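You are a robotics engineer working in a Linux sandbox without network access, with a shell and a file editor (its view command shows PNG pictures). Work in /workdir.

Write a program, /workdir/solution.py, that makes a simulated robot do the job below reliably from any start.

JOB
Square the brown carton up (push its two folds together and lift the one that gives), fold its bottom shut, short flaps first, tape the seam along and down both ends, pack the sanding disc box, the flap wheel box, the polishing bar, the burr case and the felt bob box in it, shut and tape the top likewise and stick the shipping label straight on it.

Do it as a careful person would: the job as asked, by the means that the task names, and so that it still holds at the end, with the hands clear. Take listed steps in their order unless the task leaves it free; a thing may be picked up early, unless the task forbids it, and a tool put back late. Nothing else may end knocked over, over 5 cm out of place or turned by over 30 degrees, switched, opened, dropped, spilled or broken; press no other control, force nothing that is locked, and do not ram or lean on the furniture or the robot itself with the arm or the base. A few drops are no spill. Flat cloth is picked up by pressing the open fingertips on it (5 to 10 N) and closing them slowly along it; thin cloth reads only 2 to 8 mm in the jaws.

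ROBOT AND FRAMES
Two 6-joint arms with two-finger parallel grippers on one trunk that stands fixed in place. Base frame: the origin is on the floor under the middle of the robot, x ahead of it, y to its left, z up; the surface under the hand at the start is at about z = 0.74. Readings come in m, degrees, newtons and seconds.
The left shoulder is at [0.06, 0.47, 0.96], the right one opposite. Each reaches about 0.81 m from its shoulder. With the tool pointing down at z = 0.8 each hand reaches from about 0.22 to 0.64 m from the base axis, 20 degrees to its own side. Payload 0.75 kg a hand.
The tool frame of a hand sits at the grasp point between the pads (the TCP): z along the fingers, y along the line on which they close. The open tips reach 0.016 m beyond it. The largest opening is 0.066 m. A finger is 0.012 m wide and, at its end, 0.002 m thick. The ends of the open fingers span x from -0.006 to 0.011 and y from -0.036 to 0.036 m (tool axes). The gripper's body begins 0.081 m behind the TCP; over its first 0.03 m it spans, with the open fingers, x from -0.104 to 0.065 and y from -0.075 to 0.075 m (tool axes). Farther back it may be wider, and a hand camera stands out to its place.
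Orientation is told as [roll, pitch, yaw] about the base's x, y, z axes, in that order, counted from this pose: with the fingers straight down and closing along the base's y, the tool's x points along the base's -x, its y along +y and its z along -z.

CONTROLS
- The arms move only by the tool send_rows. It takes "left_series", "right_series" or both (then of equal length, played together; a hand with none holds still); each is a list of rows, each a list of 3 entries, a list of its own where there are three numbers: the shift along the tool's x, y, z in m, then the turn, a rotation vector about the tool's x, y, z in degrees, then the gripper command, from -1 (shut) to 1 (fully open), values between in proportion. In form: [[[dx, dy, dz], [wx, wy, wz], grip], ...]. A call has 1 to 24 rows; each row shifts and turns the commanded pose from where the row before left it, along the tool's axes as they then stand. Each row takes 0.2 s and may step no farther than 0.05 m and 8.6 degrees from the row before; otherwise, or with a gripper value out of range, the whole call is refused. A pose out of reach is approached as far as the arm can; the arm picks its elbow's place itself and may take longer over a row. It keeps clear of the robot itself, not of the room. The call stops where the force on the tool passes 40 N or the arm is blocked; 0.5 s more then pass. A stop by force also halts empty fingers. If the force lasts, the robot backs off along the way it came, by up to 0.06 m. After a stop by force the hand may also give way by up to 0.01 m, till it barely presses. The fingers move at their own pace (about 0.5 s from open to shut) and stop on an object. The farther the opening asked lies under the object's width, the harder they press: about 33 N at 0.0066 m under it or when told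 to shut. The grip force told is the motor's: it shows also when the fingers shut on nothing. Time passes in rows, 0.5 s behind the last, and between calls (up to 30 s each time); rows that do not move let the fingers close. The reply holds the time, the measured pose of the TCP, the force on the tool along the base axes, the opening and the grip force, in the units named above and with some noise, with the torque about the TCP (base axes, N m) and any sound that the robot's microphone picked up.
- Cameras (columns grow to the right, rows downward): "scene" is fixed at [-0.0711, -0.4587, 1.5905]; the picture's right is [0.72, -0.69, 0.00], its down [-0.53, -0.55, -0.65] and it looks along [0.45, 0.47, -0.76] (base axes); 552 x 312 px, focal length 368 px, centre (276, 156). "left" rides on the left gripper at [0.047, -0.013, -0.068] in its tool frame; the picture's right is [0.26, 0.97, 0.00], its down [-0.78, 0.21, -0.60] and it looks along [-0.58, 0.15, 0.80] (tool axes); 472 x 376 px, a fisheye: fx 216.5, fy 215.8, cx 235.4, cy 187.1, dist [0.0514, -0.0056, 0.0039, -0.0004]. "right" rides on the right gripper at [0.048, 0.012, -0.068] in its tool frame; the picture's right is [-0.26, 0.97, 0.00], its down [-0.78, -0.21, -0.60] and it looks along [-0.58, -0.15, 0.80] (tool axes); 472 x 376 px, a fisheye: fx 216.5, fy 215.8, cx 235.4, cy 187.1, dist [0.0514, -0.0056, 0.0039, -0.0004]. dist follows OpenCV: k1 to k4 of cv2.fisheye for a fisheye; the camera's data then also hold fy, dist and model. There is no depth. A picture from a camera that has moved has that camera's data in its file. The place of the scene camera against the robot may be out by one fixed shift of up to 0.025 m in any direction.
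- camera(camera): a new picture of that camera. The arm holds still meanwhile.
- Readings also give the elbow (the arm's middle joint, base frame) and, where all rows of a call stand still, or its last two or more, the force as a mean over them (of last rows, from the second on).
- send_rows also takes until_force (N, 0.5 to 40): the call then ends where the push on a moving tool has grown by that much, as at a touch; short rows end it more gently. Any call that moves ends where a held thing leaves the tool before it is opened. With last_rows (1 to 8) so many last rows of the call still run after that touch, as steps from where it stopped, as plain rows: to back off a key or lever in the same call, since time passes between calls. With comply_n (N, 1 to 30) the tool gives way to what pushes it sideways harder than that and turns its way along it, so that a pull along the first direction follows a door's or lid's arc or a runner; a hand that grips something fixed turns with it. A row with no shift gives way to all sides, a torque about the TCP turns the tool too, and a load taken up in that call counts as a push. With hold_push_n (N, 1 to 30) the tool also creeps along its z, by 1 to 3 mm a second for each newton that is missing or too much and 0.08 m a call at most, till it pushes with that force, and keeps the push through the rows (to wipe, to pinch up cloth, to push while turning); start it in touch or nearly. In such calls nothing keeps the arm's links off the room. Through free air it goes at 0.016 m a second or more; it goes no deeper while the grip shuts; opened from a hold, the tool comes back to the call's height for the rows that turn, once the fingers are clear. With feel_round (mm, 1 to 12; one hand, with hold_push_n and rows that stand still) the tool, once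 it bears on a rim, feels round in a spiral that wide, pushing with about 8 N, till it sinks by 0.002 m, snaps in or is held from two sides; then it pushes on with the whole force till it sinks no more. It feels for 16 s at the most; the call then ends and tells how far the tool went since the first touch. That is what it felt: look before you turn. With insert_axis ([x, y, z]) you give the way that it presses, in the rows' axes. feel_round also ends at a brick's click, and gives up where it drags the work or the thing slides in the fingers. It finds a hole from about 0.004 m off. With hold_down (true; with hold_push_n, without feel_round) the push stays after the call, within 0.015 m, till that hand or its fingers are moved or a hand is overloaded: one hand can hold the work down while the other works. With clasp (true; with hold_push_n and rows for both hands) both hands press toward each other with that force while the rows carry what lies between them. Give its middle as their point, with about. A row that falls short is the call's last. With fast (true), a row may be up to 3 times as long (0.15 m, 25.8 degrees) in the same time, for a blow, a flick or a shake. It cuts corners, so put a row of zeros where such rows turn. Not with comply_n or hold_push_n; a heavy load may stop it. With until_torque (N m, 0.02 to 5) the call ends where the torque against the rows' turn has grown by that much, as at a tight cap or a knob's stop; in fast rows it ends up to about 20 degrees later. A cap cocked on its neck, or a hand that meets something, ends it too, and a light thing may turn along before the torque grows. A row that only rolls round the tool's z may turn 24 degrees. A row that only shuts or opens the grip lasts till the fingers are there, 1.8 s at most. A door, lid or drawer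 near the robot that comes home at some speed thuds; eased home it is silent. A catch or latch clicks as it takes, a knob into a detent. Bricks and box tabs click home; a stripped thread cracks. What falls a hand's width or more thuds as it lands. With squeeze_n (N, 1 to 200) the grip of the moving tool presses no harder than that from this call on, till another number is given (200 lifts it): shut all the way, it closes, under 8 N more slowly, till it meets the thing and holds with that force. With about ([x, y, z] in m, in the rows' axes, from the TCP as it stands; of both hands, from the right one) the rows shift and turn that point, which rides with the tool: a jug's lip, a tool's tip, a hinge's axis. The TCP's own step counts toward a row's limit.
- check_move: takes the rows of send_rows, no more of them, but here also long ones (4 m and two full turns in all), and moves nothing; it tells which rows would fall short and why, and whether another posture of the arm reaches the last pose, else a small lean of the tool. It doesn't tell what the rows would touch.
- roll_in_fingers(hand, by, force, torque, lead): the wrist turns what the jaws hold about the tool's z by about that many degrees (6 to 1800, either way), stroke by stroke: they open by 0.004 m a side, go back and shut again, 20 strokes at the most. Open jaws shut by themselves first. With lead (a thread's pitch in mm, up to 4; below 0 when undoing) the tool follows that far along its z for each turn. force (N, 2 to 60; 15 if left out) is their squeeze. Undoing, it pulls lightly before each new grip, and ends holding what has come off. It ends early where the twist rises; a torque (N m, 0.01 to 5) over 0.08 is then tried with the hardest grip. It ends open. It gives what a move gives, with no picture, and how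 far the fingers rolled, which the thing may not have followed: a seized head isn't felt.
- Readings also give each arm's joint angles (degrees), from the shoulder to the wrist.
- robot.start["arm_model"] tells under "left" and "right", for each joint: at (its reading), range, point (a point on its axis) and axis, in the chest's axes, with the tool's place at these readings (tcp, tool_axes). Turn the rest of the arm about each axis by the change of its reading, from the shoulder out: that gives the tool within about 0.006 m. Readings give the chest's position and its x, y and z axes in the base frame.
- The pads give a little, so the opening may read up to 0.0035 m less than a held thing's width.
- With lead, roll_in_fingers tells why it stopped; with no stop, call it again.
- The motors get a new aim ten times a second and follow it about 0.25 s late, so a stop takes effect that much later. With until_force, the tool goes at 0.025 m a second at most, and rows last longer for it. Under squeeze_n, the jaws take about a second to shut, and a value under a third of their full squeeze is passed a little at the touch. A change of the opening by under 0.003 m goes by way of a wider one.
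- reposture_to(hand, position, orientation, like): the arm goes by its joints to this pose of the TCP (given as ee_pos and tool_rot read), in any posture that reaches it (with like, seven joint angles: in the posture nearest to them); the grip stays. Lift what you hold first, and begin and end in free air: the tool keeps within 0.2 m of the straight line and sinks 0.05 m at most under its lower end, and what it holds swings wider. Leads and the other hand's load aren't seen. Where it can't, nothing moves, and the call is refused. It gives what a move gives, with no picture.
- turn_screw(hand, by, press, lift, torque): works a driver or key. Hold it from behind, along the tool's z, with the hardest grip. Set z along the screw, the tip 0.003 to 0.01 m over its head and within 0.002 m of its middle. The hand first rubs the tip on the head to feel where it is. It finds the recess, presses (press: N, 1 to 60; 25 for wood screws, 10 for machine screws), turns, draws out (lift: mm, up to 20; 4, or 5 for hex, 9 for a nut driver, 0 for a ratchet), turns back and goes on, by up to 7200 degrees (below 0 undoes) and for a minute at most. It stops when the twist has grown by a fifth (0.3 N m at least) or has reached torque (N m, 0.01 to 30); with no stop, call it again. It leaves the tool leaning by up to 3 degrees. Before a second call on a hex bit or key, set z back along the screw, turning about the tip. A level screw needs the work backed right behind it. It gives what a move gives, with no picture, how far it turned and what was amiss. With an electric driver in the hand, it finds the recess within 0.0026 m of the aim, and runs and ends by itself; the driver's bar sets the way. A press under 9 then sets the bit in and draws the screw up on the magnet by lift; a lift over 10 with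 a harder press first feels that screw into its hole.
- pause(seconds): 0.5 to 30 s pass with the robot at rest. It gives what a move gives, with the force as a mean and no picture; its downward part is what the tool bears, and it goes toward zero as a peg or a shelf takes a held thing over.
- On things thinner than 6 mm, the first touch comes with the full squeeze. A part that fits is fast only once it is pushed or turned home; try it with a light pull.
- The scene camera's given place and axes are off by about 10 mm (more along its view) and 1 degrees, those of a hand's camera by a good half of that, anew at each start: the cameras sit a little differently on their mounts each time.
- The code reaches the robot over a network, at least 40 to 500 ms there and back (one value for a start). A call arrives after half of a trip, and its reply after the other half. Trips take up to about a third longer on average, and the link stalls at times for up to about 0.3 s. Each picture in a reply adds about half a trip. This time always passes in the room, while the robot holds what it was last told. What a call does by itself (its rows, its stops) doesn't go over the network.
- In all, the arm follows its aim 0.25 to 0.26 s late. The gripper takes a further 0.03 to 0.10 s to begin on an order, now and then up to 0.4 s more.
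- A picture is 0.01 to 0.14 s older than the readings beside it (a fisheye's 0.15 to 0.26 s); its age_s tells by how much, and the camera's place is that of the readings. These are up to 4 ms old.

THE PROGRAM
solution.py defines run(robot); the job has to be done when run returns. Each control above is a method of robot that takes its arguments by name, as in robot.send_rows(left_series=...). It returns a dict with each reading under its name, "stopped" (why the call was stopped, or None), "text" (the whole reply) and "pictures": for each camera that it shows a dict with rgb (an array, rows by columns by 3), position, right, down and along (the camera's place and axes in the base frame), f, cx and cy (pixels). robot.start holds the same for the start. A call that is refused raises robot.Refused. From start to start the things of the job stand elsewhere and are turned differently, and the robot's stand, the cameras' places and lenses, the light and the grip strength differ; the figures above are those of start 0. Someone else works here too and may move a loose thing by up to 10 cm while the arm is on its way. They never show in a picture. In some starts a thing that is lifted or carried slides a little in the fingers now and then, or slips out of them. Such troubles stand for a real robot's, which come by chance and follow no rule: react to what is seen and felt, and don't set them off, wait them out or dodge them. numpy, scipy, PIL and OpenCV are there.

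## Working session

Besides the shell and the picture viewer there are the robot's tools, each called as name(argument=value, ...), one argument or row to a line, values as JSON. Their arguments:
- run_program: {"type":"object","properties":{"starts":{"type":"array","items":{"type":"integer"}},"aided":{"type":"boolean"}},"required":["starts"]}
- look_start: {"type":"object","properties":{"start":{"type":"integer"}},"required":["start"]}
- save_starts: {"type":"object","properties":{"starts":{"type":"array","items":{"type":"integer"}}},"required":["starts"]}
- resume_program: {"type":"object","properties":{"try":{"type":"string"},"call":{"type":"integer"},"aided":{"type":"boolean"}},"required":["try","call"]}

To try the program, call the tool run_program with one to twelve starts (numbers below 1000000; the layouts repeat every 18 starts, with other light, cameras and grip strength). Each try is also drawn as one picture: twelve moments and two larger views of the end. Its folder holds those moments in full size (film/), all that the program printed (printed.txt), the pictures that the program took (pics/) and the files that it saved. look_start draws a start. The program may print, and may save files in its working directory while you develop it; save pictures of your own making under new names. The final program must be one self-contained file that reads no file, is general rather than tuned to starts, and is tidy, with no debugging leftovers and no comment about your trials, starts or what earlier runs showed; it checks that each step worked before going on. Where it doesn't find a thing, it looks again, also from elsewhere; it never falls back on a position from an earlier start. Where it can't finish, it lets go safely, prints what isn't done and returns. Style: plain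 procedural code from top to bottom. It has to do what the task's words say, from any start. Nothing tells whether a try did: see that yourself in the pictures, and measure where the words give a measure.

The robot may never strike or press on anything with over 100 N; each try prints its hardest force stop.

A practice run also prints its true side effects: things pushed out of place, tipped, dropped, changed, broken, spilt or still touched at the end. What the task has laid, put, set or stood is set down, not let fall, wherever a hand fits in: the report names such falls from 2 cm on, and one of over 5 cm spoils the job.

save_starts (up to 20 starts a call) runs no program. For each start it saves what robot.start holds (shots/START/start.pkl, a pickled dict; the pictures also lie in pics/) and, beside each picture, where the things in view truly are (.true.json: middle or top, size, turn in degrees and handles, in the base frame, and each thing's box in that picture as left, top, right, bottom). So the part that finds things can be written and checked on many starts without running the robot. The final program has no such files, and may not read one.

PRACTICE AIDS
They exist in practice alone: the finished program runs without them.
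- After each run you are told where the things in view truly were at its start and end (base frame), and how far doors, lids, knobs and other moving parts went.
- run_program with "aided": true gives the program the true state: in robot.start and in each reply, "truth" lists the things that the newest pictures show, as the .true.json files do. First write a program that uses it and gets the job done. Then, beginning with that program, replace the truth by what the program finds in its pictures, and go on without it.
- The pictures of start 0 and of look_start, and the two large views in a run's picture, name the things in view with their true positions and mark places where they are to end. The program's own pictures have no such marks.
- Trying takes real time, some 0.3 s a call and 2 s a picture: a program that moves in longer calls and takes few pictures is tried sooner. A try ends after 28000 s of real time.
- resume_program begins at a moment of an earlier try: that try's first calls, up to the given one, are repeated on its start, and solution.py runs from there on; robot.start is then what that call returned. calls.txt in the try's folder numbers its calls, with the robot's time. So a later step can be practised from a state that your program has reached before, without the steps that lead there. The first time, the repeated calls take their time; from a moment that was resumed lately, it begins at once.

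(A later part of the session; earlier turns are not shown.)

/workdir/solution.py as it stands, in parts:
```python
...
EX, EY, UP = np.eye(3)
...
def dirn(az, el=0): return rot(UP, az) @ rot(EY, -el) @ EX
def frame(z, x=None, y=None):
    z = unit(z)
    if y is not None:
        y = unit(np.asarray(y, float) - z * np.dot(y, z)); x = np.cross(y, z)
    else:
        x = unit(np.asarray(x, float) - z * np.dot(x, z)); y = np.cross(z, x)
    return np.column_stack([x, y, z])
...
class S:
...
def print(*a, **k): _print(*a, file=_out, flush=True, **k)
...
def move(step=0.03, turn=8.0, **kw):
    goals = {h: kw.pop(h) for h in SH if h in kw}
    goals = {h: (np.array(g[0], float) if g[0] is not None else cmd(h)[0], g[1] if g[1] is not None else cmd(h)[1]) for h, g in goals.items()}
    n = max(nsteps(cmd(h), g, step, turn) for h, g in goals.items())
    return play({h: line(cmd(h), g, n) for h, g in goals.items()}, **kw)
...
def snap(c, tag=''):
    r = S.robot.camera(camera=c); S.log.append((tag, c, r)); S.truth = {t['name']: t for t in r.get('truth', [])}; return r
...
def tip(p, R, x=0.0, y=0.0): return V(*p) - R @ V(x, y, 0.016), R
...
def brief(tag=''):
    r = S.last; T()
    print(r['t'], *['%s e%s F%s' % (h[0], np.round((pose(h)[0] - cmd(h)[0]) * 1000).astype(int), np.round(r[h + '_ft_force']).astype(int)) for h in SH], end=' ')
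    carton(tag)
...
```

View /workdir/view/a.png

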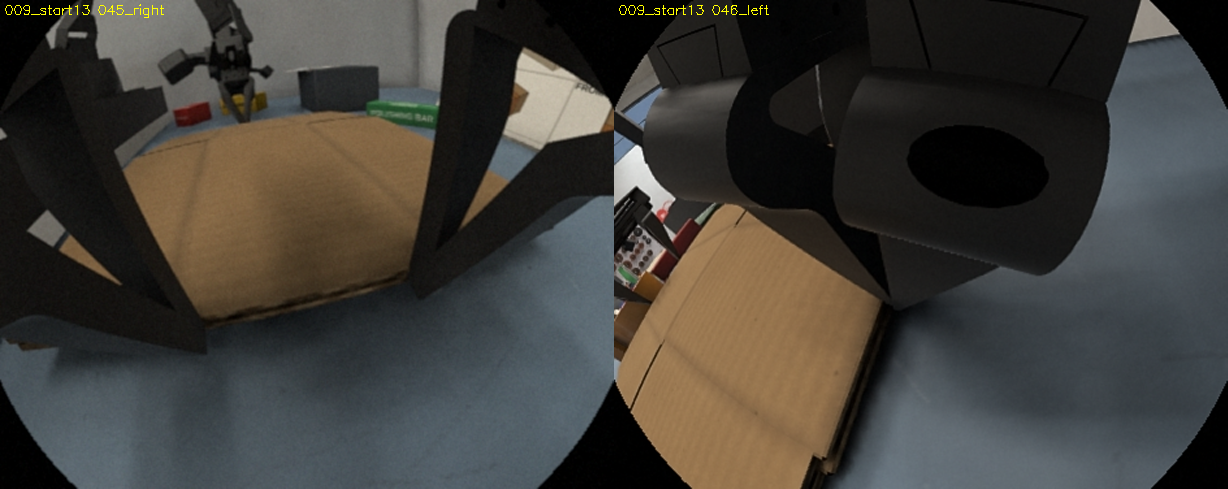

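```bash
cd /workdir && ls && ls dev runs && cat dev/lib1.py
```

```text
dev
last.sh
mont.py
pics
runs
shots
solution.py
start0
view
dev:
a1.py
a2.py
a3.py
a4.py
a5.py
a6.py
cal13.pkl
e1.py
e2.py
e3.py
e4.py
lib0.py
lib1.py
vis0.py

runs:
002_start1
003_start6
004_start13
005_start13
006_start13
007_start13
008_start13
009_start13
import math, pickle, time
import numpy as np, cv2
from scipy.spatial.transform import Rotation as Rot
np.set_printoptions(precision=4, suppress=True, linewidth=200)
DOWN = np.diag([-1.0, 1.0, -1.0])
SH = {'left': np.array([0.06, 0.47, 0.96]), 'right': np.array([0.06, -0.47, 0.96])}
EX, EY, UP = np.eye(3)
def V(*a): return np.array(a, float)
def unit(v): v = np.asarray(v, float); return v / np.linalg.norm(v)
def rot(axis, deg): return Rot.from_rotvec(unit(axis) * math.radians(deg)).as_matrix()
def dirn(az, el=0): return rot(UP, az) @ rot(EY, -el) @ EX
def frame(z, x=None, y=None):
    z = unit(z)
    if y is not None:
        y = unit(np.asarray(y, float) - z * np.dot(y, z)); x = np.cross(y, z)
    else:
        x = unit(np.asarray(x, float) - z * np.dot(x, z)); y = np.cross(z, x)
    return np.column_stack([x, y, z])
SIGN = {'left': V(-1, 1, 1, -1, 1, -1), 'right': np.ones(6)}
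QLO = V(-170, -100, 20, -172, -102, -172); QHI = V(170, 68, 172, 172, 123, 172)
class S:
    dq = {'left': V(-0.34, -0.4, -0.11, -1.32, 1.37, -4.6), 'right': V(-0.65, -0.56, -0.67, 3.13, -0.32, -2.3)}
    base = {'left': V(8.6, 1.8, -0.3) / 1e3, 'right': V(-2.1, -5.5, -7.7) / 1e3}
def fk0(h, q):
    A = rot(UP, q[0]); e = SH[h] + A @ rot(EY, q[1] + 11.23) @ UP * 0.3059; F = A @ rot(EY, q[1] + q[2]); w = e + F[:, 2] * 0.3
    R = F @ rot(UP, q[3]) @ rot(EY, q[4]) @ rot(UP, q[5]); return w + R[:, 2] * 0.1997, R
def fk(h, q):
    p, R = fk0(h, q + S.dq[h]); return p + S.base[h], R
def ik0(h, p, R):
    w = p - 0.1997 * R[:, 2] - SH[h]
    az = math.atan2(w[1], w[0]); d = np.linalg.norm(w); a, b = 0.3059, 0.3
    if d > a + b: return []
    bend = math.acos((d * d - a * a - b * b) / (2 * a * b))
    up = math.atan2(math.hypot(w[0], w[1]), w[2]) - math.atan2(b * math.sin(bend), a + b * math.cos(bend))
    F = rot(UP, math.degrees(az)) @ rot(EY, math.degrees(up + bend))
    e = Rot.from_matrix(F.T @ R).as_euler('ZYZ', degrees=True)
    arm = [math.degrees(az), math.degrees(up) - 11.23, math.degrees(bend) + 11.23]
    return [np.r_[arm, e], np.r_[arm, (V(e[0] + 180, -e[1], e[2] + 180) + 180) % 360 - 180]]
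def ik(h, p, R, near=None, branch=None):
    near = S.q[h] if near is None else near
    qs = [q - S.dq[h] for q in ik0(h, V(*p) - S.base[h], R)]
    if not qs: raise RuntimeError('out of reach %s %s' % (h, p))
    q = qs[branch] if branch is not None else min(qs, key=lambda q: np.abs((q - near + 180) % 360 - 180).sum())
    if (q < QLO).any() or (q > QHI).any(): raise RuntimeError('limit %s %s %s' % (h, p, q))
    return q
def read_q(h, r=None):
    r = r or S.last
    q = np.delete(r[h + '_joint angles'], 2) * SIGN[h]
    return q
def pose(h): return fk(h, read_q(h))
LAG = {'left': V(0.2, 0.85, 0.45, 0.1, 0.1, 0.1), 'right': V(0.2, 1.2, 0.55, 0.1, 0.1, 0.1)}
def init(robot):
    S.robot = robot; S.last = robot.start; S.log = []; S.truth = {}
    if 'left_ee_pos' not in S.last: S.last = robot.pause(seconds=0.5)
    S.q = {h: read_q(h) for h in SH}; S.u = dict(S.q); S.dir = {h: np.zeros(6) for h in SH}
    S.grip = {h: 1.0 if S.last[h + '_grip_width'] > 0.06 else -1.0 for h in SH}
    if 'RESUME' in globals():
        for k, v in RESUME.items(): setattr(S, k, {h: np.array(a) for h, a in v.items()})
def rows_for(h, us):
    p, R = fk0(h, S.u[h]); out = []
    for q in us:
        n, N = fk0(h, q)
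        out.append([(R.T @ (n - p)).tolist(), Rot.from_matrix(R.T @ N).as_rotvec(degrees=True).tolist(), float(S.grip[h])])
        p, R = n, N
    return out
def line(a, b, n):
    w = Rot.from_matrix(a[1].T @ b[1]).as_rotvec()
    return [(a[0] + (b[0] - a[0]) * t, a[1] @ Rot.from_rotvec(w * t).as_matrix()) for t in np.arange(1, n + 1) / n]
def nsteps(a, b, step, turn=8.0):
    return max(1, math.ceil(np.linalg.norm(b[0] - a[0]) / step), math.ceil(np.degrees(Rot.from_matrix(a[1].T @ b[1]).magnitude()) / turn))
def playq(paths, **kw):
    us = {h: [S.u[h]] for h in paths}
    for k in range(max(len(p) for p in paths.values())):
        aim = {}
        for h, p in paths.items():
            S.dir[h] = np.clip(S.dir[h] + (p[k] - S.q[h]) / 0.15, -1, 1); S.q[h] = p[k]
            aim[h] = p[k] + LAG[h] * S.dir[h]
        n = max(nsteps(fk0(h, us[h][-1]), fk0(h, aim[h]), 0.049, 8.4) for h in paths)
        for h in paths: us[h] += list(np.linspace(us[h][-1], aim[h], n + 1)[1:])
    for i in range(1, len(next(iter(us.values()))), 24):
        args = {h + '_series': rows_for(h, p[i:i + 24]) for h, p in us.items()}
        S.last = r = S.robot.send_rows(**args, **kw)
        for h, p in us.items(): S.u[h] = p[i:i + 24][-1]
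        S.log.append(('rows', {h: list(p[i - 1:i + 24]) for h, p in us.items()}, dict(r, state={k: {h: np.array(a).tolist() for h, a in getattr(S, k).items()} for k in ('q', 'u', 'dir', 'grip')})))
        extra = [l for l in r['text'].split('\n') if not l.startswith(('t:', 'left_', 'right_', 'chest', 'left joints', 'right joints', 'stops so far'))]
        if extra: print('   >>', r['t'], extra)
        if r['stopped']:
            for h in SH: S.q[h] = S.u[h] = read_q(h); S.dir[h] = np.zeros(6)
            return r
    return r
_out = open('out.txt', 'w')
_print = print
def print(*a, **k): _print(*a, file=_out, flush=True, **k)
def solve(h, poses):
    q = S.q[h]; out = []
    for p, R in poses:
        q = ik(h, p, R, q); out.append(q)
    return out
def play(paths, **kw): return playq({h: solve(h, p) for h, p in paths.items()}, **kw)
def cmd(h): return fk(h, S.q[h])
def move(step=0.03, turn=8.0, **kw):
    goals = {h: kw.pop(h) for h in SH if h in kw}
    goals = {h: (np.array(g[0], float) if g[0] is not None else cmd(h)[0], g[1] if g[1] is not None else cmd(h)[1]) for h, g in goals.items()}
    n = max(nsteps(cmd(h), g, step, turn) for h, g in goals.items())
    return play({h: line(cmd(h), g, n) for h, g in goals.items()}, **kw)
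def shift(h, d, **kw): return move(**{h: (cmd(h)[0] + V(*d), None)}, **kw)
def jmove(step=0.045, **goals):
    goals = {h: g if len(g) == 6 else ik(h, g[0], g[1], branch=g[2] if len(g) > 2 else 0) for h, g in goals.items()}
    n = 1
    for h, g in goals.items():
        P = [fk0(h, q) for q in np.linspace(S.q[h], g, 21)]
        n = max([n] + [nsteps(a, b, step / 20, 8 / 20) for a, b in zip(P, P[1:])] + [math.ceil(np.abs(g - S.q[h]).max() / 12)])
    return playq({h: np.linspace(S.q[h], g, n + 1)[1:] for h, g in goals.items()})
def grip(n=1, **kw):
    g = {h: kw.pop(h) for h in SH if h in kw}
    S.grip.update(g); return playq({h: [S.q[h]] * n for h in g}, **kw)
def show(h, tag=''):
    r = S.last; p, R = pose(h); c = cmd(h)
    print(tag, h[0], 't', r['t'], 'p', p, 'e', np.round((p - c[0]) * 1000, 1), 'r', np.round(Rot.from_matrix(R @ c[1].T).as_rotvec(degrees=True), 1), 'F', r.get(h + '_mean force', r[h + '_ft_force']), 'w', r[h + '_grip_width'], r[h + '_grasp_force'], 'q', np.round(read_q(h)).astype(int))
def snap(c, tag=''):
    r = S.robot.camera(camera=c); S.log.append((tag, c, r)); S.truth = {t['name']: t for t in r.get('truth', [])}; return r
def carton(tag=''):
    print(tag, ' '.join('%s=%.0f' % (''.join(w[0] for w in n.split()[2:]), t['now']) for n, t in sorted(S.truth.items()) if 'now' in t), [(t.get('centre', t.get('top')), t['yaw'], t.get('tilt')) for n, t in S.truth.items() if n in ('brown carton', 'brown carton inside')][:1])
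def dump(): pickle.dump(S.log, open('log.pkl', 'wb'))
def run(robot):
    init(robot)
    try: main()
    except Exception:
        import traceback; print(traceback.format_exc())
    dump()
def tip(p, R, x=0.0, y=0.0): return V(*p) - R @ V(x, y, 0.016), R
def T(): S.truth = {t['name']: t for t in S.last['truth']}; return S.truth
def brief(tag=''):
    r = S.last; T()
    print(r['t'], *['%s e%s F%s' % (h[0], np.round((pose(h)[0] - cmd(h)[0]) * 1000).astype(int), np.round(r[h + '_ft_force']).astype(int)) for h in SH], end=' ')
    carton(tag)
```

```bash
cd /workdir && cat dev/e4.py && cat last.sh && cat mont.py && cat runs/009*/out.txt | tail -60; cat shots/13/pics/000_scene.true.json
```

```text
def main():
    cx = 0.345
    def RL(t): return frame(dirn(-90, -90 + t), x=EX)
    def RR(t): return frame(dirn(90, -90 + t), x=-EX)
    def RX(t): return frame(dirn(90, -90 + t), x=-EY)
    S.grip['left'] = -1
    jmove(left=tip([cx, 0.315, 0.84], RL(30)), right=tip([cx, -0.125, 0.84], RX(12)))
    move(left=tip([cx, 0.315, 0.752], RL(30)), right=tip([cx, -0.125, 0.752], RX(12)))
    move(left=tip([cx, 0.315, 0.7445], RL(30)), right=tip([cx, -0.125, 0.746], RX(12)), step=0.003)
    move(right=tip([cx, -0.064, 0.746], RX(12)), step=0.01)
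    brief()
    opened = lambda: T()['brown carton back wall']['now'] < 176
    for name, R, z, x in [('x32', RX(32), 0.751, -0.0035), ('x32', RX(32), 0.749, -0.0035), ('x20', RX(20), 0.746, -0.0035)]:
        y = T()['brown carton']['centre'][1] - 0.26
        move(right=tip([cx, y - 0.012, 0.765], R, x))
        move(right=tip([cx, y - 0.008, z], R, x), step=0.004)
        move(right=tip([cx, -0.036, z], R, x), step=0.004); brief(name)
        for k in range(1, 7):
            r = shift('right', [0, 0.0015, 0.005], step=0.003); brief()
            if r['stopped']: break
        if opened(): break
        shift('right', [0, -0.01, -0.025]); shift('right', [0, -0.025, 0])
    snap('right'); snap('left')
#!/bin/bash
# last.sh scale cols [first] [count] : montage of last run's pictures
R=$(ls -d runs/* | tail -1); F=$(ls $R/pics/*.png | grep -v /000_ | tail -n +${3:-1} | head -${4:-100}); python3 mont.py view/a.png $1 $2 $F; echo $R
import sys,cv2,numpy as np,glob
# usage: mont.py out scale cols files...
out,sc,cols=sys.argv[1],float(sys.argv[2]),int(sys.argv[3])
ims=[]
for f in sys.argv[4:]:
    im=cv2.imread(f)
    if f.endswith('left.png') or f.endswith('right.png'): im=im[::-1,::-1]
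    im=cv2.resize(im,None,fx=sc,fy=sc,interpolation=cv2.INTER_CUBIC if sc>1 else cv2.INTER_AREA)
    p=f.split('/')
    cv2.putText(im,(p[1] if len(p)>2 else '')+' '+p[-1][:-4],(4,14),0,0.45,(0,255,255),1)
    ims.append(im)
H=max(i.shape[0] for i in ims);W=max(i.shape[1] for i in ims)
rows=(len(ims)+cols-1)//cols
M=np.zeros((H*rows,W*cols,3),np.uint8)
for k,i in enumerate(ims): M[k//cols*H:k//cols*H+i.shape[0],k%cols*W:k%cols*W+i.shape[1]]=i
cv2.imwrite(out,M)
10.6 l e[ 0  0 -1] F[-3  0  3] r e[1 1 0] F[-3 -4  2]  bbf=0 btf=0 bw=178 fbf=0 lbf=0 ltf=0 lw=2 [([0.345, 0.199, 0.742], -90.0, 0)]
16.4 l e[ 4  5 -1] F[-1 12  8] r e[ 5 -6  0] F[ -6 -22  14] x32 bbf=0 btf=0 bw=178 fbf=0 ftf=0 lbf=0 ltf=0 lw=2 [([0.347, 0.212, 0.744], -89.0, 1)]
17.6 l e[ 4  5 -2] F[0 8 2] r e[ 3 -4 -3] F[ 1 -8 -1]  bbf=0 btf=0 bw=178 fbf=0 ftf=0 lbf=0 ltf=0 lw=2 [([0.347, 0.212, 0.744], -89.0, 1)]
18.8 l e[ 2  2 -1] F[-1  0  2] r e[0 2 0] F[ 0  0 -3]  bbf=0 btf=0 bw=178 fbf=0 ftf=0 lbf=0 ltf=0 lw=2 [([0.346, 0.209, 0.744], -89.0, 1)]
20.0 l e[ 2  2 -1] F[-2  1  2] r e[ 0  2 -1] F[ 1  0 -4]  bbf=0 btf=0 bw=178 fbf=0 ftf=0 lbf=0 ltf=0 lw=2 [([0.346, 0.208, 0.744], -89.0, 1)]
21.2 l e[ 3  2 -1] F[-1  1  1] r e[ 0  2 -1] F[ 0  0 -3]  bbf=0 btf=0 bw=178 fbf=0 ftf=0 lbf=0 ltf=0 lw=2 [([0.346, 0.208, 0.744], -89.0, 1)]
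22.4 l e[ 3  2 -1] F[-2  1  1] r e[0 2 0] F[ 0  0 -3]  bbf=0 btf=0 bw=178 fbf=0 ftf=0 lbf=0 ltf=0 lw=2 [([0.346, 0.208, 0.744], -89.0, 1)]
23.6 l e[ 3  2 -1] F[-1  0  2] r e[-1  2 -2] F[ 0  0 -4]  bbf=0 btf=0 bw=178 fbf=0 ftf=0 lbf=0 ltf=0 lw=2 [([0.346, 0.208, 0.744], -89.0, 1)]
30.8 l e[ 5  6 -2] F[-1 14  9] r e[ 5 -8  1] F[ -8 -24  15] x32 bbf=0 btf=0 bw=178 fbf=0 ftf=0 lbf=0 ltf=0 lw=2 [([0.35, 0.213, 0.743], -89.0, 1)]
32.1 l e[ 4  6 -2] F[-2  9 10] r e[ 4 -4  0] F[ 2 -4 -1]  bbf=0 btf=0 bw=178 fbf=0 ftf=0 lbf=0 ltf=0 lw=2 [([0.35, 0.213, 0.743], -89.0, 1)]
33.3 l e[ 4  6 -2] F[-1 10  9] r e[0 2 0] F[ 0  0 -4]  bbf=0 btf=0 bw=178 fbf=0 ftf=0 lbf=0 ltf=0 lw=2 [([0.349, 0.213, 0.743], -89.0, 1)]
34.5 l e[ 5  5 -1] F[-1 14 14] r e[1 2 0] F[ 0  0 -3]  bbf=0 btf=0 bw=178 fbf=0 ftf=0 lbf=0 ltf=0 lw=2 [([0.349, 0.212, 0.743], -89.0, 1)]
35.7 l e[ 3  1 -1] F[0 1 2] r e[0 2 1] F[ 0  0 -4]  bbf=0 btf=0 bw=178 fbf=0 ftf=0 lbf=0 ltf=0 lw=2 [([0.348, 0.208, 0.743], -88.0, 1)]
36.9 l e[ 3  1 -1] F[0 2 2] r e[0 1 0] F[ 0  0 -4]  bbf=0 btf=0 bw=178 fbf=0 ftf=0 lbf=0 ltf=0 lw=2 [([0.348, 0.208, 0.743], -88.0, 1)]
38.1 l e[ 3  1 -1] F[-1  2  3] r e[1 2 0] F[ 0  1 -4]  bbf=0 btf=0 bw=178 fbf=0 ftf=0 lbf=0 ltf=0 lw=2 [([0.348, 0.208, 0.743], -88.0, 1)]
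45.9 l e[ 4  4 -2] F[-3 10 11] r e[  8 -12  -2] F[ -5 -23  10] x20 bbf=0 btf=0 bw=178 fbf=0 ftf=0 lbf=0 ltf=0 lw=2 [([0.356, 0.211, 0.743], -90.0, 1)]
47.1 l e[ 4  4 -1] F[-3  7  7] r e[  9 -13  -7] F[  0 -14  -2]  bbf=0 btf=0 bw=178 fbf=0 ftf=0 lbf=0 ltf=0 lw=2 [([0.356, 0.211, 0.743], -90.0, 1)]
48.3 l e[ 4  4 -1] F[-1  9  6] r e[  7 -14 -11] F[  0 -16  -3]  bbf=0 btf=0 bw=178 fbf=0 ftf=0 lbf=0 ltf=0 lw=2 [([0.355, 0.211, 0.744], -90.0, 1)]
49.8 l e[ 4  4 -1] F[-2  9  6] r e[  7 -15 -14] F[  0 -16  -4]  bbf=0 btf=0 bw=178 fbf=0 ftf=0 lbf=0 ltf=0 lw=2 [([0.355, 0.211, 0.744], -90.0, 1)]
51.0 l e[ 4  4 -1] F[-1  9  7] r e[  7 -17 -16] F[ -1 -18  -4]  bbf=0 btf=0 bw=177 fbf=0 ftf=0 lbf=0 ltf=0 lw=3 [([0.355, 0.211, 0.744], -90.0, 1)]
52.2 l e[ 4  4 -2] F[-2 11  7] r e[  8 -17 -16] F[  0 -19  -4]  bbf=0 btf=0 bw=175 fbf=0 ftf=0 lbf=0 ltf=0 lw=5 [([0.355, 0.211, 0.744], -90.0, 1)]
53.4 l e[ 4  5 -2] F[-2 10  7] r e[  8 -18 -16] F[  0 -21  -2]  bbf=0 btf=0 bw=173 fbf=0 ftf=0 lbf=0 ltf=0 lw=7 [([0.356, 0.211, 0.744], -90.0, 1)]
{"time_s": 0.0, "things": [{"name": "brown carton", "centre": [0.345, 0.15, 0.742], "size": [0.22, 0.096, 0.004], "yaw": -90.0, "tilt": 0, "foot_top_z": [0.74, 0.743]}, {"name": "sanding disc box", "centre": [0.244, 0.519, 0.759], "size": [0.056, 0.056, 0.038], "yaw": 133.0, "tilt": 0, "foot_top_z": [0.74, 0.778], "box": [168, 109, 186, 126]}, {"name": "brown carton inside", "top": [0.303, 0.15, 0.818], "size": [0.208, 0.138], "yaw": -90.0}, {"name": "flap wheel box", "centre": [0.354, 0.532, 0.758], "size": [0.09, 0.046, 0.036], "yaw": -36.0, "tilt": 0, "foot_top_z": [0.74, 0.776], "box": [185, 94, 210, 111]}, {"name": "polishing bar", "centre": [0.556, 0.234, 0.753], "size": [0.1, 0.036, 0.026], "yaw": 130.0, "tilt": 0, "foot_top_z": [0.74, 0.766], "box":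 [275, 107, 302, 119]}, {"name": "burr case", "centre": [0.271, -0.387, 0.751], "size": [0.08, 0.045, 0.022], "yaw": 114.0, "tilt": 0, "foot_top_z": [0.74, 0.762], "box": [379, 250, 400, 273]}, {"name": "felt bob box", "centre": [0.384, -0.366, 0.757], "size": [0.054, 0.044, 0.034], "yaw": -19.0, "tilt": 0, "foot_top_z": [0.74, 0.774], "box": [386, 218, 412, 242]}, {"name": "shipping label", "centre": [0.473, 0.395, 0.815], "size": [0.06, 0.09, 0.0], "yaw": -90.0, "tilt": 0, "foot_top_z": [0.814, 0.816], "box": [230, 83, 257, 101]}, {"name": "brown carton back wall", "centre": [0.345, 0.0, 0.751], "moves": "turns", "axis": [-1.0, 0.0, 0.0], "pivot": [0.345, -0.11, 0.749], "now": 178.0, "shut_open": [90.0, 0.0], "box": [265, 151, 333, 202]}, {"name": "brown carton back top flap", "centre": [0.431, 0.0, 0.751], "handles": [[0.461, 0.0, 0.751]], "moves": "turns", "axis": [0.0, 1.0, 0.0], "pivot": [0.393, 0.0, 0.751], "now": 0.0, "shut_open": [90.0, 0.0], "box": [284, 140, 338, 184]}, {"name": "brown carton back bottom flap", "centre": [0.259, 0.0, 0.751], "handles": [[0.229, -0.036, 0.751]], "moves": "turns", "axis": [0.0, -1.0, 0.0], "pivot": [0.297, 0.0, 0.751], "now": 0.0, "shut_open": [90.0, 0.0], "box": [249, 166, 313, 215]}, {"name": "brown carton front top flap", "centre": [0.431, 0.15, 0.742], "handles": [[0.461, 0.15, 0.742]], "moves": "turns", "axis": [0.0, -1.0, 0.0], "pivot": [0.393, 0.15, 0.742], "now": 0.0, "shut_open": [90.0, 0.0]}, {"name": "brown carton left wall", "centre": [0.345, 0.185, 0.748], "moves": "turns", "axis": [-1.0, 0.0, 0.0], "pivot": [0.345, 0.11, 0.749], "now": 2.0, "shut_open": [90.0, 0.0], "box": [236, 133, 283, 166]}, {"name": "brown carton front bottom flap", "centre": [0.259, 0.15, 0.742], "handles": [[0.229, 0.186, 0.742]], "moves": "turns",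 "axis": [0.0, 1.0, 0.0], "pivot": [0.297, 0.15, 0.742], "now": 0.0, "shut_open": [90.0, 0.0]}, {"name": "brown carton left top flap", "centre": [0.428, 0.185, 0.748], "handles": [[0.457, 0.185, 0.748]], "moves": "turns", "axis": [0.0, 1.0, -0.03], "pivot": [0.389, 0.185, 0.748], "now": 0.0, "shut_open": [90.0, 0.0], "box": [254, 123, 296, 151]}, {"name": "red tape gun", "centre": [0.363, -0.215, 0.769], "size": [0.307, 0.125, 0.058], "yaw": 0.0, "tilt": 0, "foot_top_z": [0.74, 0.798], "handles": [[0.27, -0.232, 0.769]], "box": [325, 178, 399, 240]}]}
```

```bash
cd /workdir && cat runs/009*/calls.txt | tail -30; ls runs/009*; python3 mont.py view/a.png 2 1 shots/13/pics/000_scene.png
```

```text
8 17.6 s send_rows
9 18.8 s send_rows
10 20.0 s send_rows
11 21.2 s send_rows
12 22.4 s send_rows
13 23.6 s send_rows
14 24.8 s send_rows
15 25.8 s send_rows
16 26.8 s send_rows
17 28.6 s send_rows
18 30.8 s send_rows
19 32.1 s send_rows
20 33.3 s send_rows
21 34.5 s send_rows
22 35.7 s send_rows
23 36.9 s send_rows
24 38.1 s send_rows
25 39.3 s send_rows
26 40.3 s send_rows
27 41.5 s send_rows
28 43.3 s send_rows
29 45.9 s send_rows
30 47.1 s send_rows
31 48.3 s send_rows
32 49.8 s send_rows
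33 51.0 s send_rows
34 52.2 s send_rows
35 53.4 s send_rows
36 53.7 s camera
37 54.1 s camera
calls.txt
film
film.png
log.pkl
out.txt
pics
printed.txt
solution.py
```

View /workdir/view/a.png

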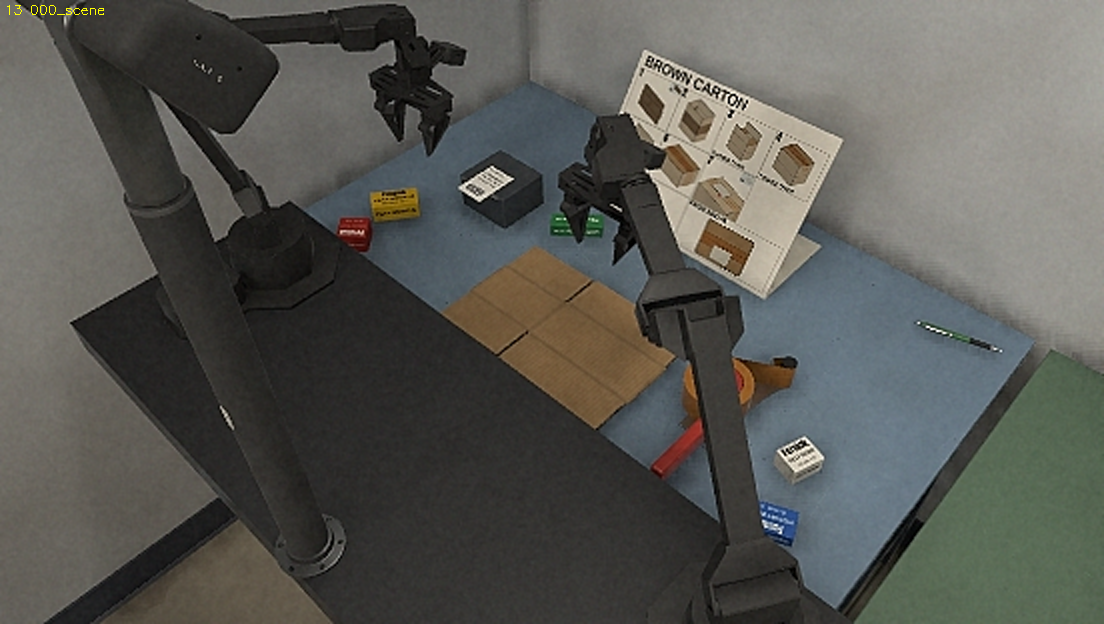

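```bash
cd /workdir && cat > b.py <<'EOF'
#!/usr/bin/env python3
# b.py parts... [@run:call]  -> solution.py
import sys,glob,pickle
src=''
for a in sys.argv[1:]:
    if a.startswith('@'):
        run,call=a[1:].split(':'); d=glob.glob('runs/%03d_*'%int(run))[0]
        t=[float(l.split()[1]) for l in open(d+'/calls.txt') if l.split()[0]==call][0]
        L=pickle.load(open(d+'/log.pkl','rb'))
        c=[r for k,_,r in L if 'state' in r and r['t']<=t+0.051]
        print('resume state at',c[-1]['t'],'for',t,d)
        src+='\nRESUME = %r\n'%(c[-1]['state'],)
    else: src+=open('dev/%s.py'%a).read()+'\n'
open('solution.py','w').write(src)
compile(src,'s','exec')
EOF
chmod +x b.py
cat > dev/e5.py <<'EOF'
def main():
    cx = 0.350
    def RL(t): return frame(dirn(-90, -90 + t), x=EX)
    def RX(t): return frame(dirn(90, -90 + t), x=-EY)
    snap('scene')
    hy = 0.211 - 0.11
    def arc(a, r): return [cx, hy - r * math.cos(math.radians(a)), 0.743 + r * math.sin(math.radians(a))]
    for a, r, t in [(20, 0.135, 22), (28, 0.135, 26), (36, 0.135, 32), (45, 0.135, 40)]:
        move(right=tip(arc(a, r), RX(t), -0.0035), step=0.005); brief(a)
    snap('scene')
    move(left=tip([0.345, 0.32, 0.748], RL(55)), step=0.005); brief()
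    for a, r, t in [(60, 0.13, 50), (75, 0.13, 55), (90, 0.13, 55)]:
        move(right=tip(arc(a, r), RX(t), -0.0035), step=0.008); brief(a)
    snap('scene')
    for a, r, t in [(80, 0.13, 55), (70, 0.13, 55), (60, 0.13, 55), (90, 0.13, 55), (110, 0.13, 55), (90, 0.13, 55), (70, 0.13, 55), (90, 0.13, 55), (110, 0.13, 55), (122, 0.13, 55), (110, 0.13, 55), (90, 0.13, 55), (70, 0.13, 55)]:
        move(right=tip(arc(a, r), RX(t), -0.0035), step=0.012); brief(a)
    S.last = S.robot.pause(seconds=5); brief()
    snap('scene')
EOF
./b.py lib1 e5 @9:35
```

```text
resume state at 53.4 for 53.4 runs/009_start13
```

resume_program(
  try="009_start13",
  call=35,
  aided=true,
)

```text
start 13: the program ran to its end; ended at 95 s after 26 calls; force stops 0; side effects: to carton is still touched; to carton right is still touched; to carton right bottom is still touched; picture: runs/010_start13/film.png
truly, at the start (base frame, m): brown carton middle [0.345, 0.15, 0.742], turned -90.0 degrees; sanding disc box middle [0.244, 0.519, 0.759], turned 133.0 degrees; brown carton inside top [0.303, 0.15, 0.818], turned -90.0 degrees; flap wheel box middle [0.354, 0.532, 0.758], turned -36.0 degrees; polishing bar middle [0.556, 0.234, 0.753], turned 130.0 degrees; burr case middle [0.271, -0.387, 0.751], turned 114.0 degrees; felt bob box middle [0.384, -0.366, 0.757], turned -19.0 degrees; shipping label middle [0.473, 0.395, 0.815], turned -90.0 degrees; brown carton back wall middle [0.345, 0.0, 0.751], turned to 178.0 degrees (shut 90.0, open 0.0); brown carton back top flap middle [0.431, 0.0, 0.751], turned to 0.0 degrees (shut 90.0, open 0.0); brown carton back bottom flap middle [0.259, 0.0, 0.751], turned to 0.0 degrees (shut 90.0, open 0.0); brown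 carton front top flap middle [0.431, 0.15, 0.742], turned to 0.0 degrees (shut 90.0, open 0.0); brown carton left wall middle [0.345, 0.185, 0.748], turned to 2.0 degrees (shut 90.0, open 0.0); brown carton front bottom flap middle [0.259, 0.15, 0.742], turned to 0.0 degrees (shut 90.0, open 0.0); brown carton left top flap middle [0.428, 0.185, 0.748], turned to 0.0 degrees (shut 90.0, open 0.0); red tape gun middle [0.363, -0.215, 0.769], turned 0.0 degrees
truly, at the end (base frame, m): brown carton middle [0.372, 0.218, 0.771], turned -85.0 degrees; sanding disc box middle [0.244, 0.519, 0.759], turned 133.0 degrees; brown carton inside top [0.337, 0.228, 0.851], turned -85.0 degrees; flap wheel box middle [0.354, 0.532, 0.758], turned -36.0 degrees; polishing bar middle [0.556, 0.234, 0.753], turned 130.0 degrees; burr case middle [0.271, -0.387, 0.751], turned 114.0 degrees; felt bob box middle [0.384, -0.366, 0.757], turned -19.0 degrees; shipping label middle [0.473, 0.395, 0.815], turned -90.0 degrees; brown carton right bottom flap middle [0.31, 0.06, 0.859], turned to 1.1 degrees (shut 90.0, open 0.0); brown carton right wall middle [0.391, 0.066, 0.85], turned to 45.4 degrees (shut 90.0, open 0.0); brown carton left wall middle [0.372, 0.285, 0.818], turned to 45.4 degrees (shut 90.0, open 0.0); brown carton back bottom flap middle [0.306, 0.127, 0.906], turned to -0.1 degrees (shut 90.0, open 0.0); brown carton left bottom flap middle [0.29, 0.279, 0.827], turned to 0.0 degrees (shut 90.0, open 0.0); brown carton back wall middle [0.392, 0.133, 0.896], turned to 134.6 degrees (shut 90.0, open 0.0); brown carton left top flap middle [0.454, 0.29, 0.808], turned to 1.5 degrees (shut 90.0, open 0.0); brown carton right top flap middle [0.473, 0.072, 0.841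], turned to 0.4 degrees (shut 90.0, open 0.0)
truly, parts that move: brown carton back wall turns from 90 (shut) to 0 (open) degrees: 178 at the start, 86.6 to 178 on the way, 134.6 at the end; brown carton back top flap turns from 90 (shut) to 0 (open) degrees: 0 at the start, 0 to 0 on the way, 0 at the end; brown carton back bottom flap turns from 90 (shut) to 0 (open) degrees: 0 at the start, -0.1 to 0 on the way, -0.1 at the end; brown carton front top flap turns from 90 (shut) to 0 (open) degrees: 0 at the start, 0 to 0.7 on the way, 0.3 at the end; brown carton left wall turns from 90 (shut) to 0 (open) degrees: 2 at the start, 2 to 93.4 on the way, 45.4 at the end; brown carton front bottom flap turns from 90 (shut) to 0 (open) degrees: 0 at the start, 0 to 1 on the way, 1 at the end; brown carton left top flap turns from 90 (shut) to 0 (open) degrees: 0 at the start, 0 to 5 on the way, 1.5 at the end; brown carton left bottom flap turns from 90 (shut) to 0 (open) degrees: 0 at the start, 0 to 0 on the way, 0 at the end
```

```bash
cd /workdir && R=$(ls -d runs/* | tail -1) && cat $R/out.txt && ./last.sh 1.3 2; head -3 $R/calls.txt; tail -3 $R/calls.txt
```

```text
55.3 l e[ 4  5 -2] F[-2 10  7] r e[  8 -16 -13] F[  5 -11  -1] 20 bbf=0 btf=0 bw=166 fbf=0 lbf=0 ltf=-0 lw=14 rbf=0 [([0.357, 0.212, 0.744], -90.0, 1)]
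56.9 l e[ 4  5 -2] F[-2 11  8] r e[  9 -16  -5] F[  2 -14   3] 28 bbf=0 btf=0 bw=156 fbf=0 lbf=0 ltf=-0 lw=24 rbf=0 [([0.357, 0.212, 0.744], -90.0, 1)]
58.5 l e[ 4  5 -2] F[-2 13  9] r e[  9 -11   6] F[  2 -16  11] 36 bbf=0 btf=0 bw=144 fbf=0 lbf=0 ltf=-0 lw=36 rbf=0 [([0.357, 0.212, 0.744], -90.0, 1)]
60.2 l e[ 5  6 -2] F[-1 10  7] r e[ 8 -5 14] F[  1 -11  11] 45 bbf=0 btf=0 bw=132 fbf=0 lbf=0 ltf=-0 lw=48 rbf=0 [([0.357, 0.211, 0.744], -90.0, 1)]
62.3 l e[3 1 4] F[-6  5 22] r e[ 4 -1 15] F[ 2 -1  2]  bbf=0 btf=0 bw=130 fbf=0 lbf=0 ltf=-0 lw=50 rbf=0 [([0.355, 0.215, 0.748], -90.0, 3)]
64.2 l e[5 2 5] F[-6  6 23] r e[ 5  5 24] F[ -6 -14  19] 60 bbf=0 btf=0 bw=112 fbf=0 lbf=0 ltf=-0 lw=68 rbf=0 [([0.355, 0.215, 0.748], -90.0, 4)]
66.0 l e[5 2 5] F[-6  4 24] r e[ 5  5 23] F[-3 -8 14] 75 bbf=0 btf=0 bw=99 fbf=0 lbf=0 ltf=-0 lw=81 rbf=0 [([0.355, 0.215, 0.749], -90.0, 4)]
67.8 l e[4 2 5] F[-8  6 25] r e[2 0 1] F[-2 -6  2] 90 bbf=0 bw=87 fbf=0 ftf=1 lbf=0 ltf=-0 lw=93 rbf=0 [([0.356, 0.215, 0.749], -90.0, 4)]
69.4 l e[4 2 5] F[-7  7 25] r e[ 0 -1 -7] F[ 4  5 -3] 80 bw=102 fbf=0 lbf=0 ltf=-0 lw=78 rbf=0 rtf=0 rw=78 [([0.356, 0.215, 0.755], -90.0, 2)]
70.6 l e[5 2 5] F[-7  7 26] r e[ 1  1 -5] F[ 3  4 -3] 70 bbf=0 bw=122 lbf=0 ltf=-0 lw=58 rbf=0 rtf=0 rw=58 [([0.362, 0.216, 0.762], -87.0, 8)]
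72.0 l e[5 2 5] F[-8  6 26] r e[-1  1 -6] F[ 4  5 -4] 60 bbf=0 bw=125 lbf=0 ltf=-0 lw=55 rbf=0 rtf=0 rw=55 [([0.363, 0.215, 0.755], -87.0, 6)]
74.0 l e[5 2 5] F[-7  7 25] r e[ 0  0 -2] F[-3 -6  1] 90 bbf=0 bw=122 lbf=0 ltf=-0 lw=58 rbf=1 rtf=0 rw=58 [([0.364, 0.22, 0.788], -86.0, 19)]
75.6 l e[5 2 5] F[-5  5 21] r e[ 8 -3  6] F[ -5 -15   8] 110 bbf=0 bw=134 fbf=0 lbf=0 ltf=2 lw=46 rbf=1 rw=46 [([0.372, 0.233, 0.815], -81.0, 34)]
77.2 l e[5 2 5] F[-7  8 28] r e[-2  0 -7] F[ 3  5 -4] 90 bbf=0 bw=135 lbf=0 ltf=1 lw=45 rbf=1 rtf=0 rw=45 [([0.368, 0.222, 0.791], -85.0, 21)]
78.8 l e[5 2 5] F[-7  8 27] r e[-2  0 -4] F[ 4  6 -3] 70 bbf=0 bw=136 lbf=0 ltf=1 lw=44 rbf=1 rtf=0 rw=44 [([0.369, 0.217, 0.773], -85.0, 12)]
80.5 l e[5 1 6] F[-8  6 26] r e[ 0  1 -1] F[-2 -5  2] 90 bbf=0 bw=128 lbf=0 ltf=2 lw=52 rbf=2 rtf=0 rw=52 [([0.37, 0.222, 0.791], -85.0, 21)]
82.2 l e[5 2 5] F[-6  6 20] r e[ 7  0 11] F[ -7 -18  12] 110 bbf=-0 bw=133 fbf=0 lbf=0 ltf=2 lw=47 rbf=1 rw=47 [([0.376, 0.235, 0.816], -81.0, 35)]
83.6 l e[5 2 5] F[-5  6 20] r e[12  4 56] F[-11 -28  25] 122 bbf=-0 bw=136 fbf=0 lbf=0 ltf=5 lw=44 rbf=1 rw=44 [([0.379, 0.249, 0.834], -77.0, 46)]
85.0 l e[6 2 5] F[-6  5 29] r e[ 8 -1  7] F[ 2 -3  3] 110 bbf=-0 bw=134 fbf=1 lbf=0 ltf=5 lw=46 rbf=1 rw=46 [([0.378, 0.234, 0.815], -80.0, 34)]
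86.6 l e[5 2 5] F[-6  6 27] r e[ 1 -1 -8] F[ 4  6 -3] 90 bbf=-0 bw=134 lbf=0 ltf=2 lw=46 rbf=1 rtf=0 rw=46 [([0.372, 0.224, 0.792], -84.0, 20)]
88.3 l e[5 2 5] F[-7  6 28] r e[-2  1 -5] F[ 3  5 -4] 70 bbf=-0 bw=135 lbf=0 ltf=2 lw=45 rbf=1 rtf=0 rw=45 [([0.372, 0.218, 0.772], -85.0, 11)]
94.1 l e[5 1 5] F[-8  6 27] r e[-1 -1 -5] F[ 2  4 -4]  bbf=-0 bw=135 lbf=0 ltf=2 lw=45 rbf=1 rtf=0 rw=45 [([0.372, 0.218, 0.771], -85.0, 11)]
runs/010_start13
1 5.5 s send_rows
2 7.0 s send_rows
3 8.4 s send_rows
59 88.3 s send_rows
60 94.1 s pause
61 94.3 s camera
```

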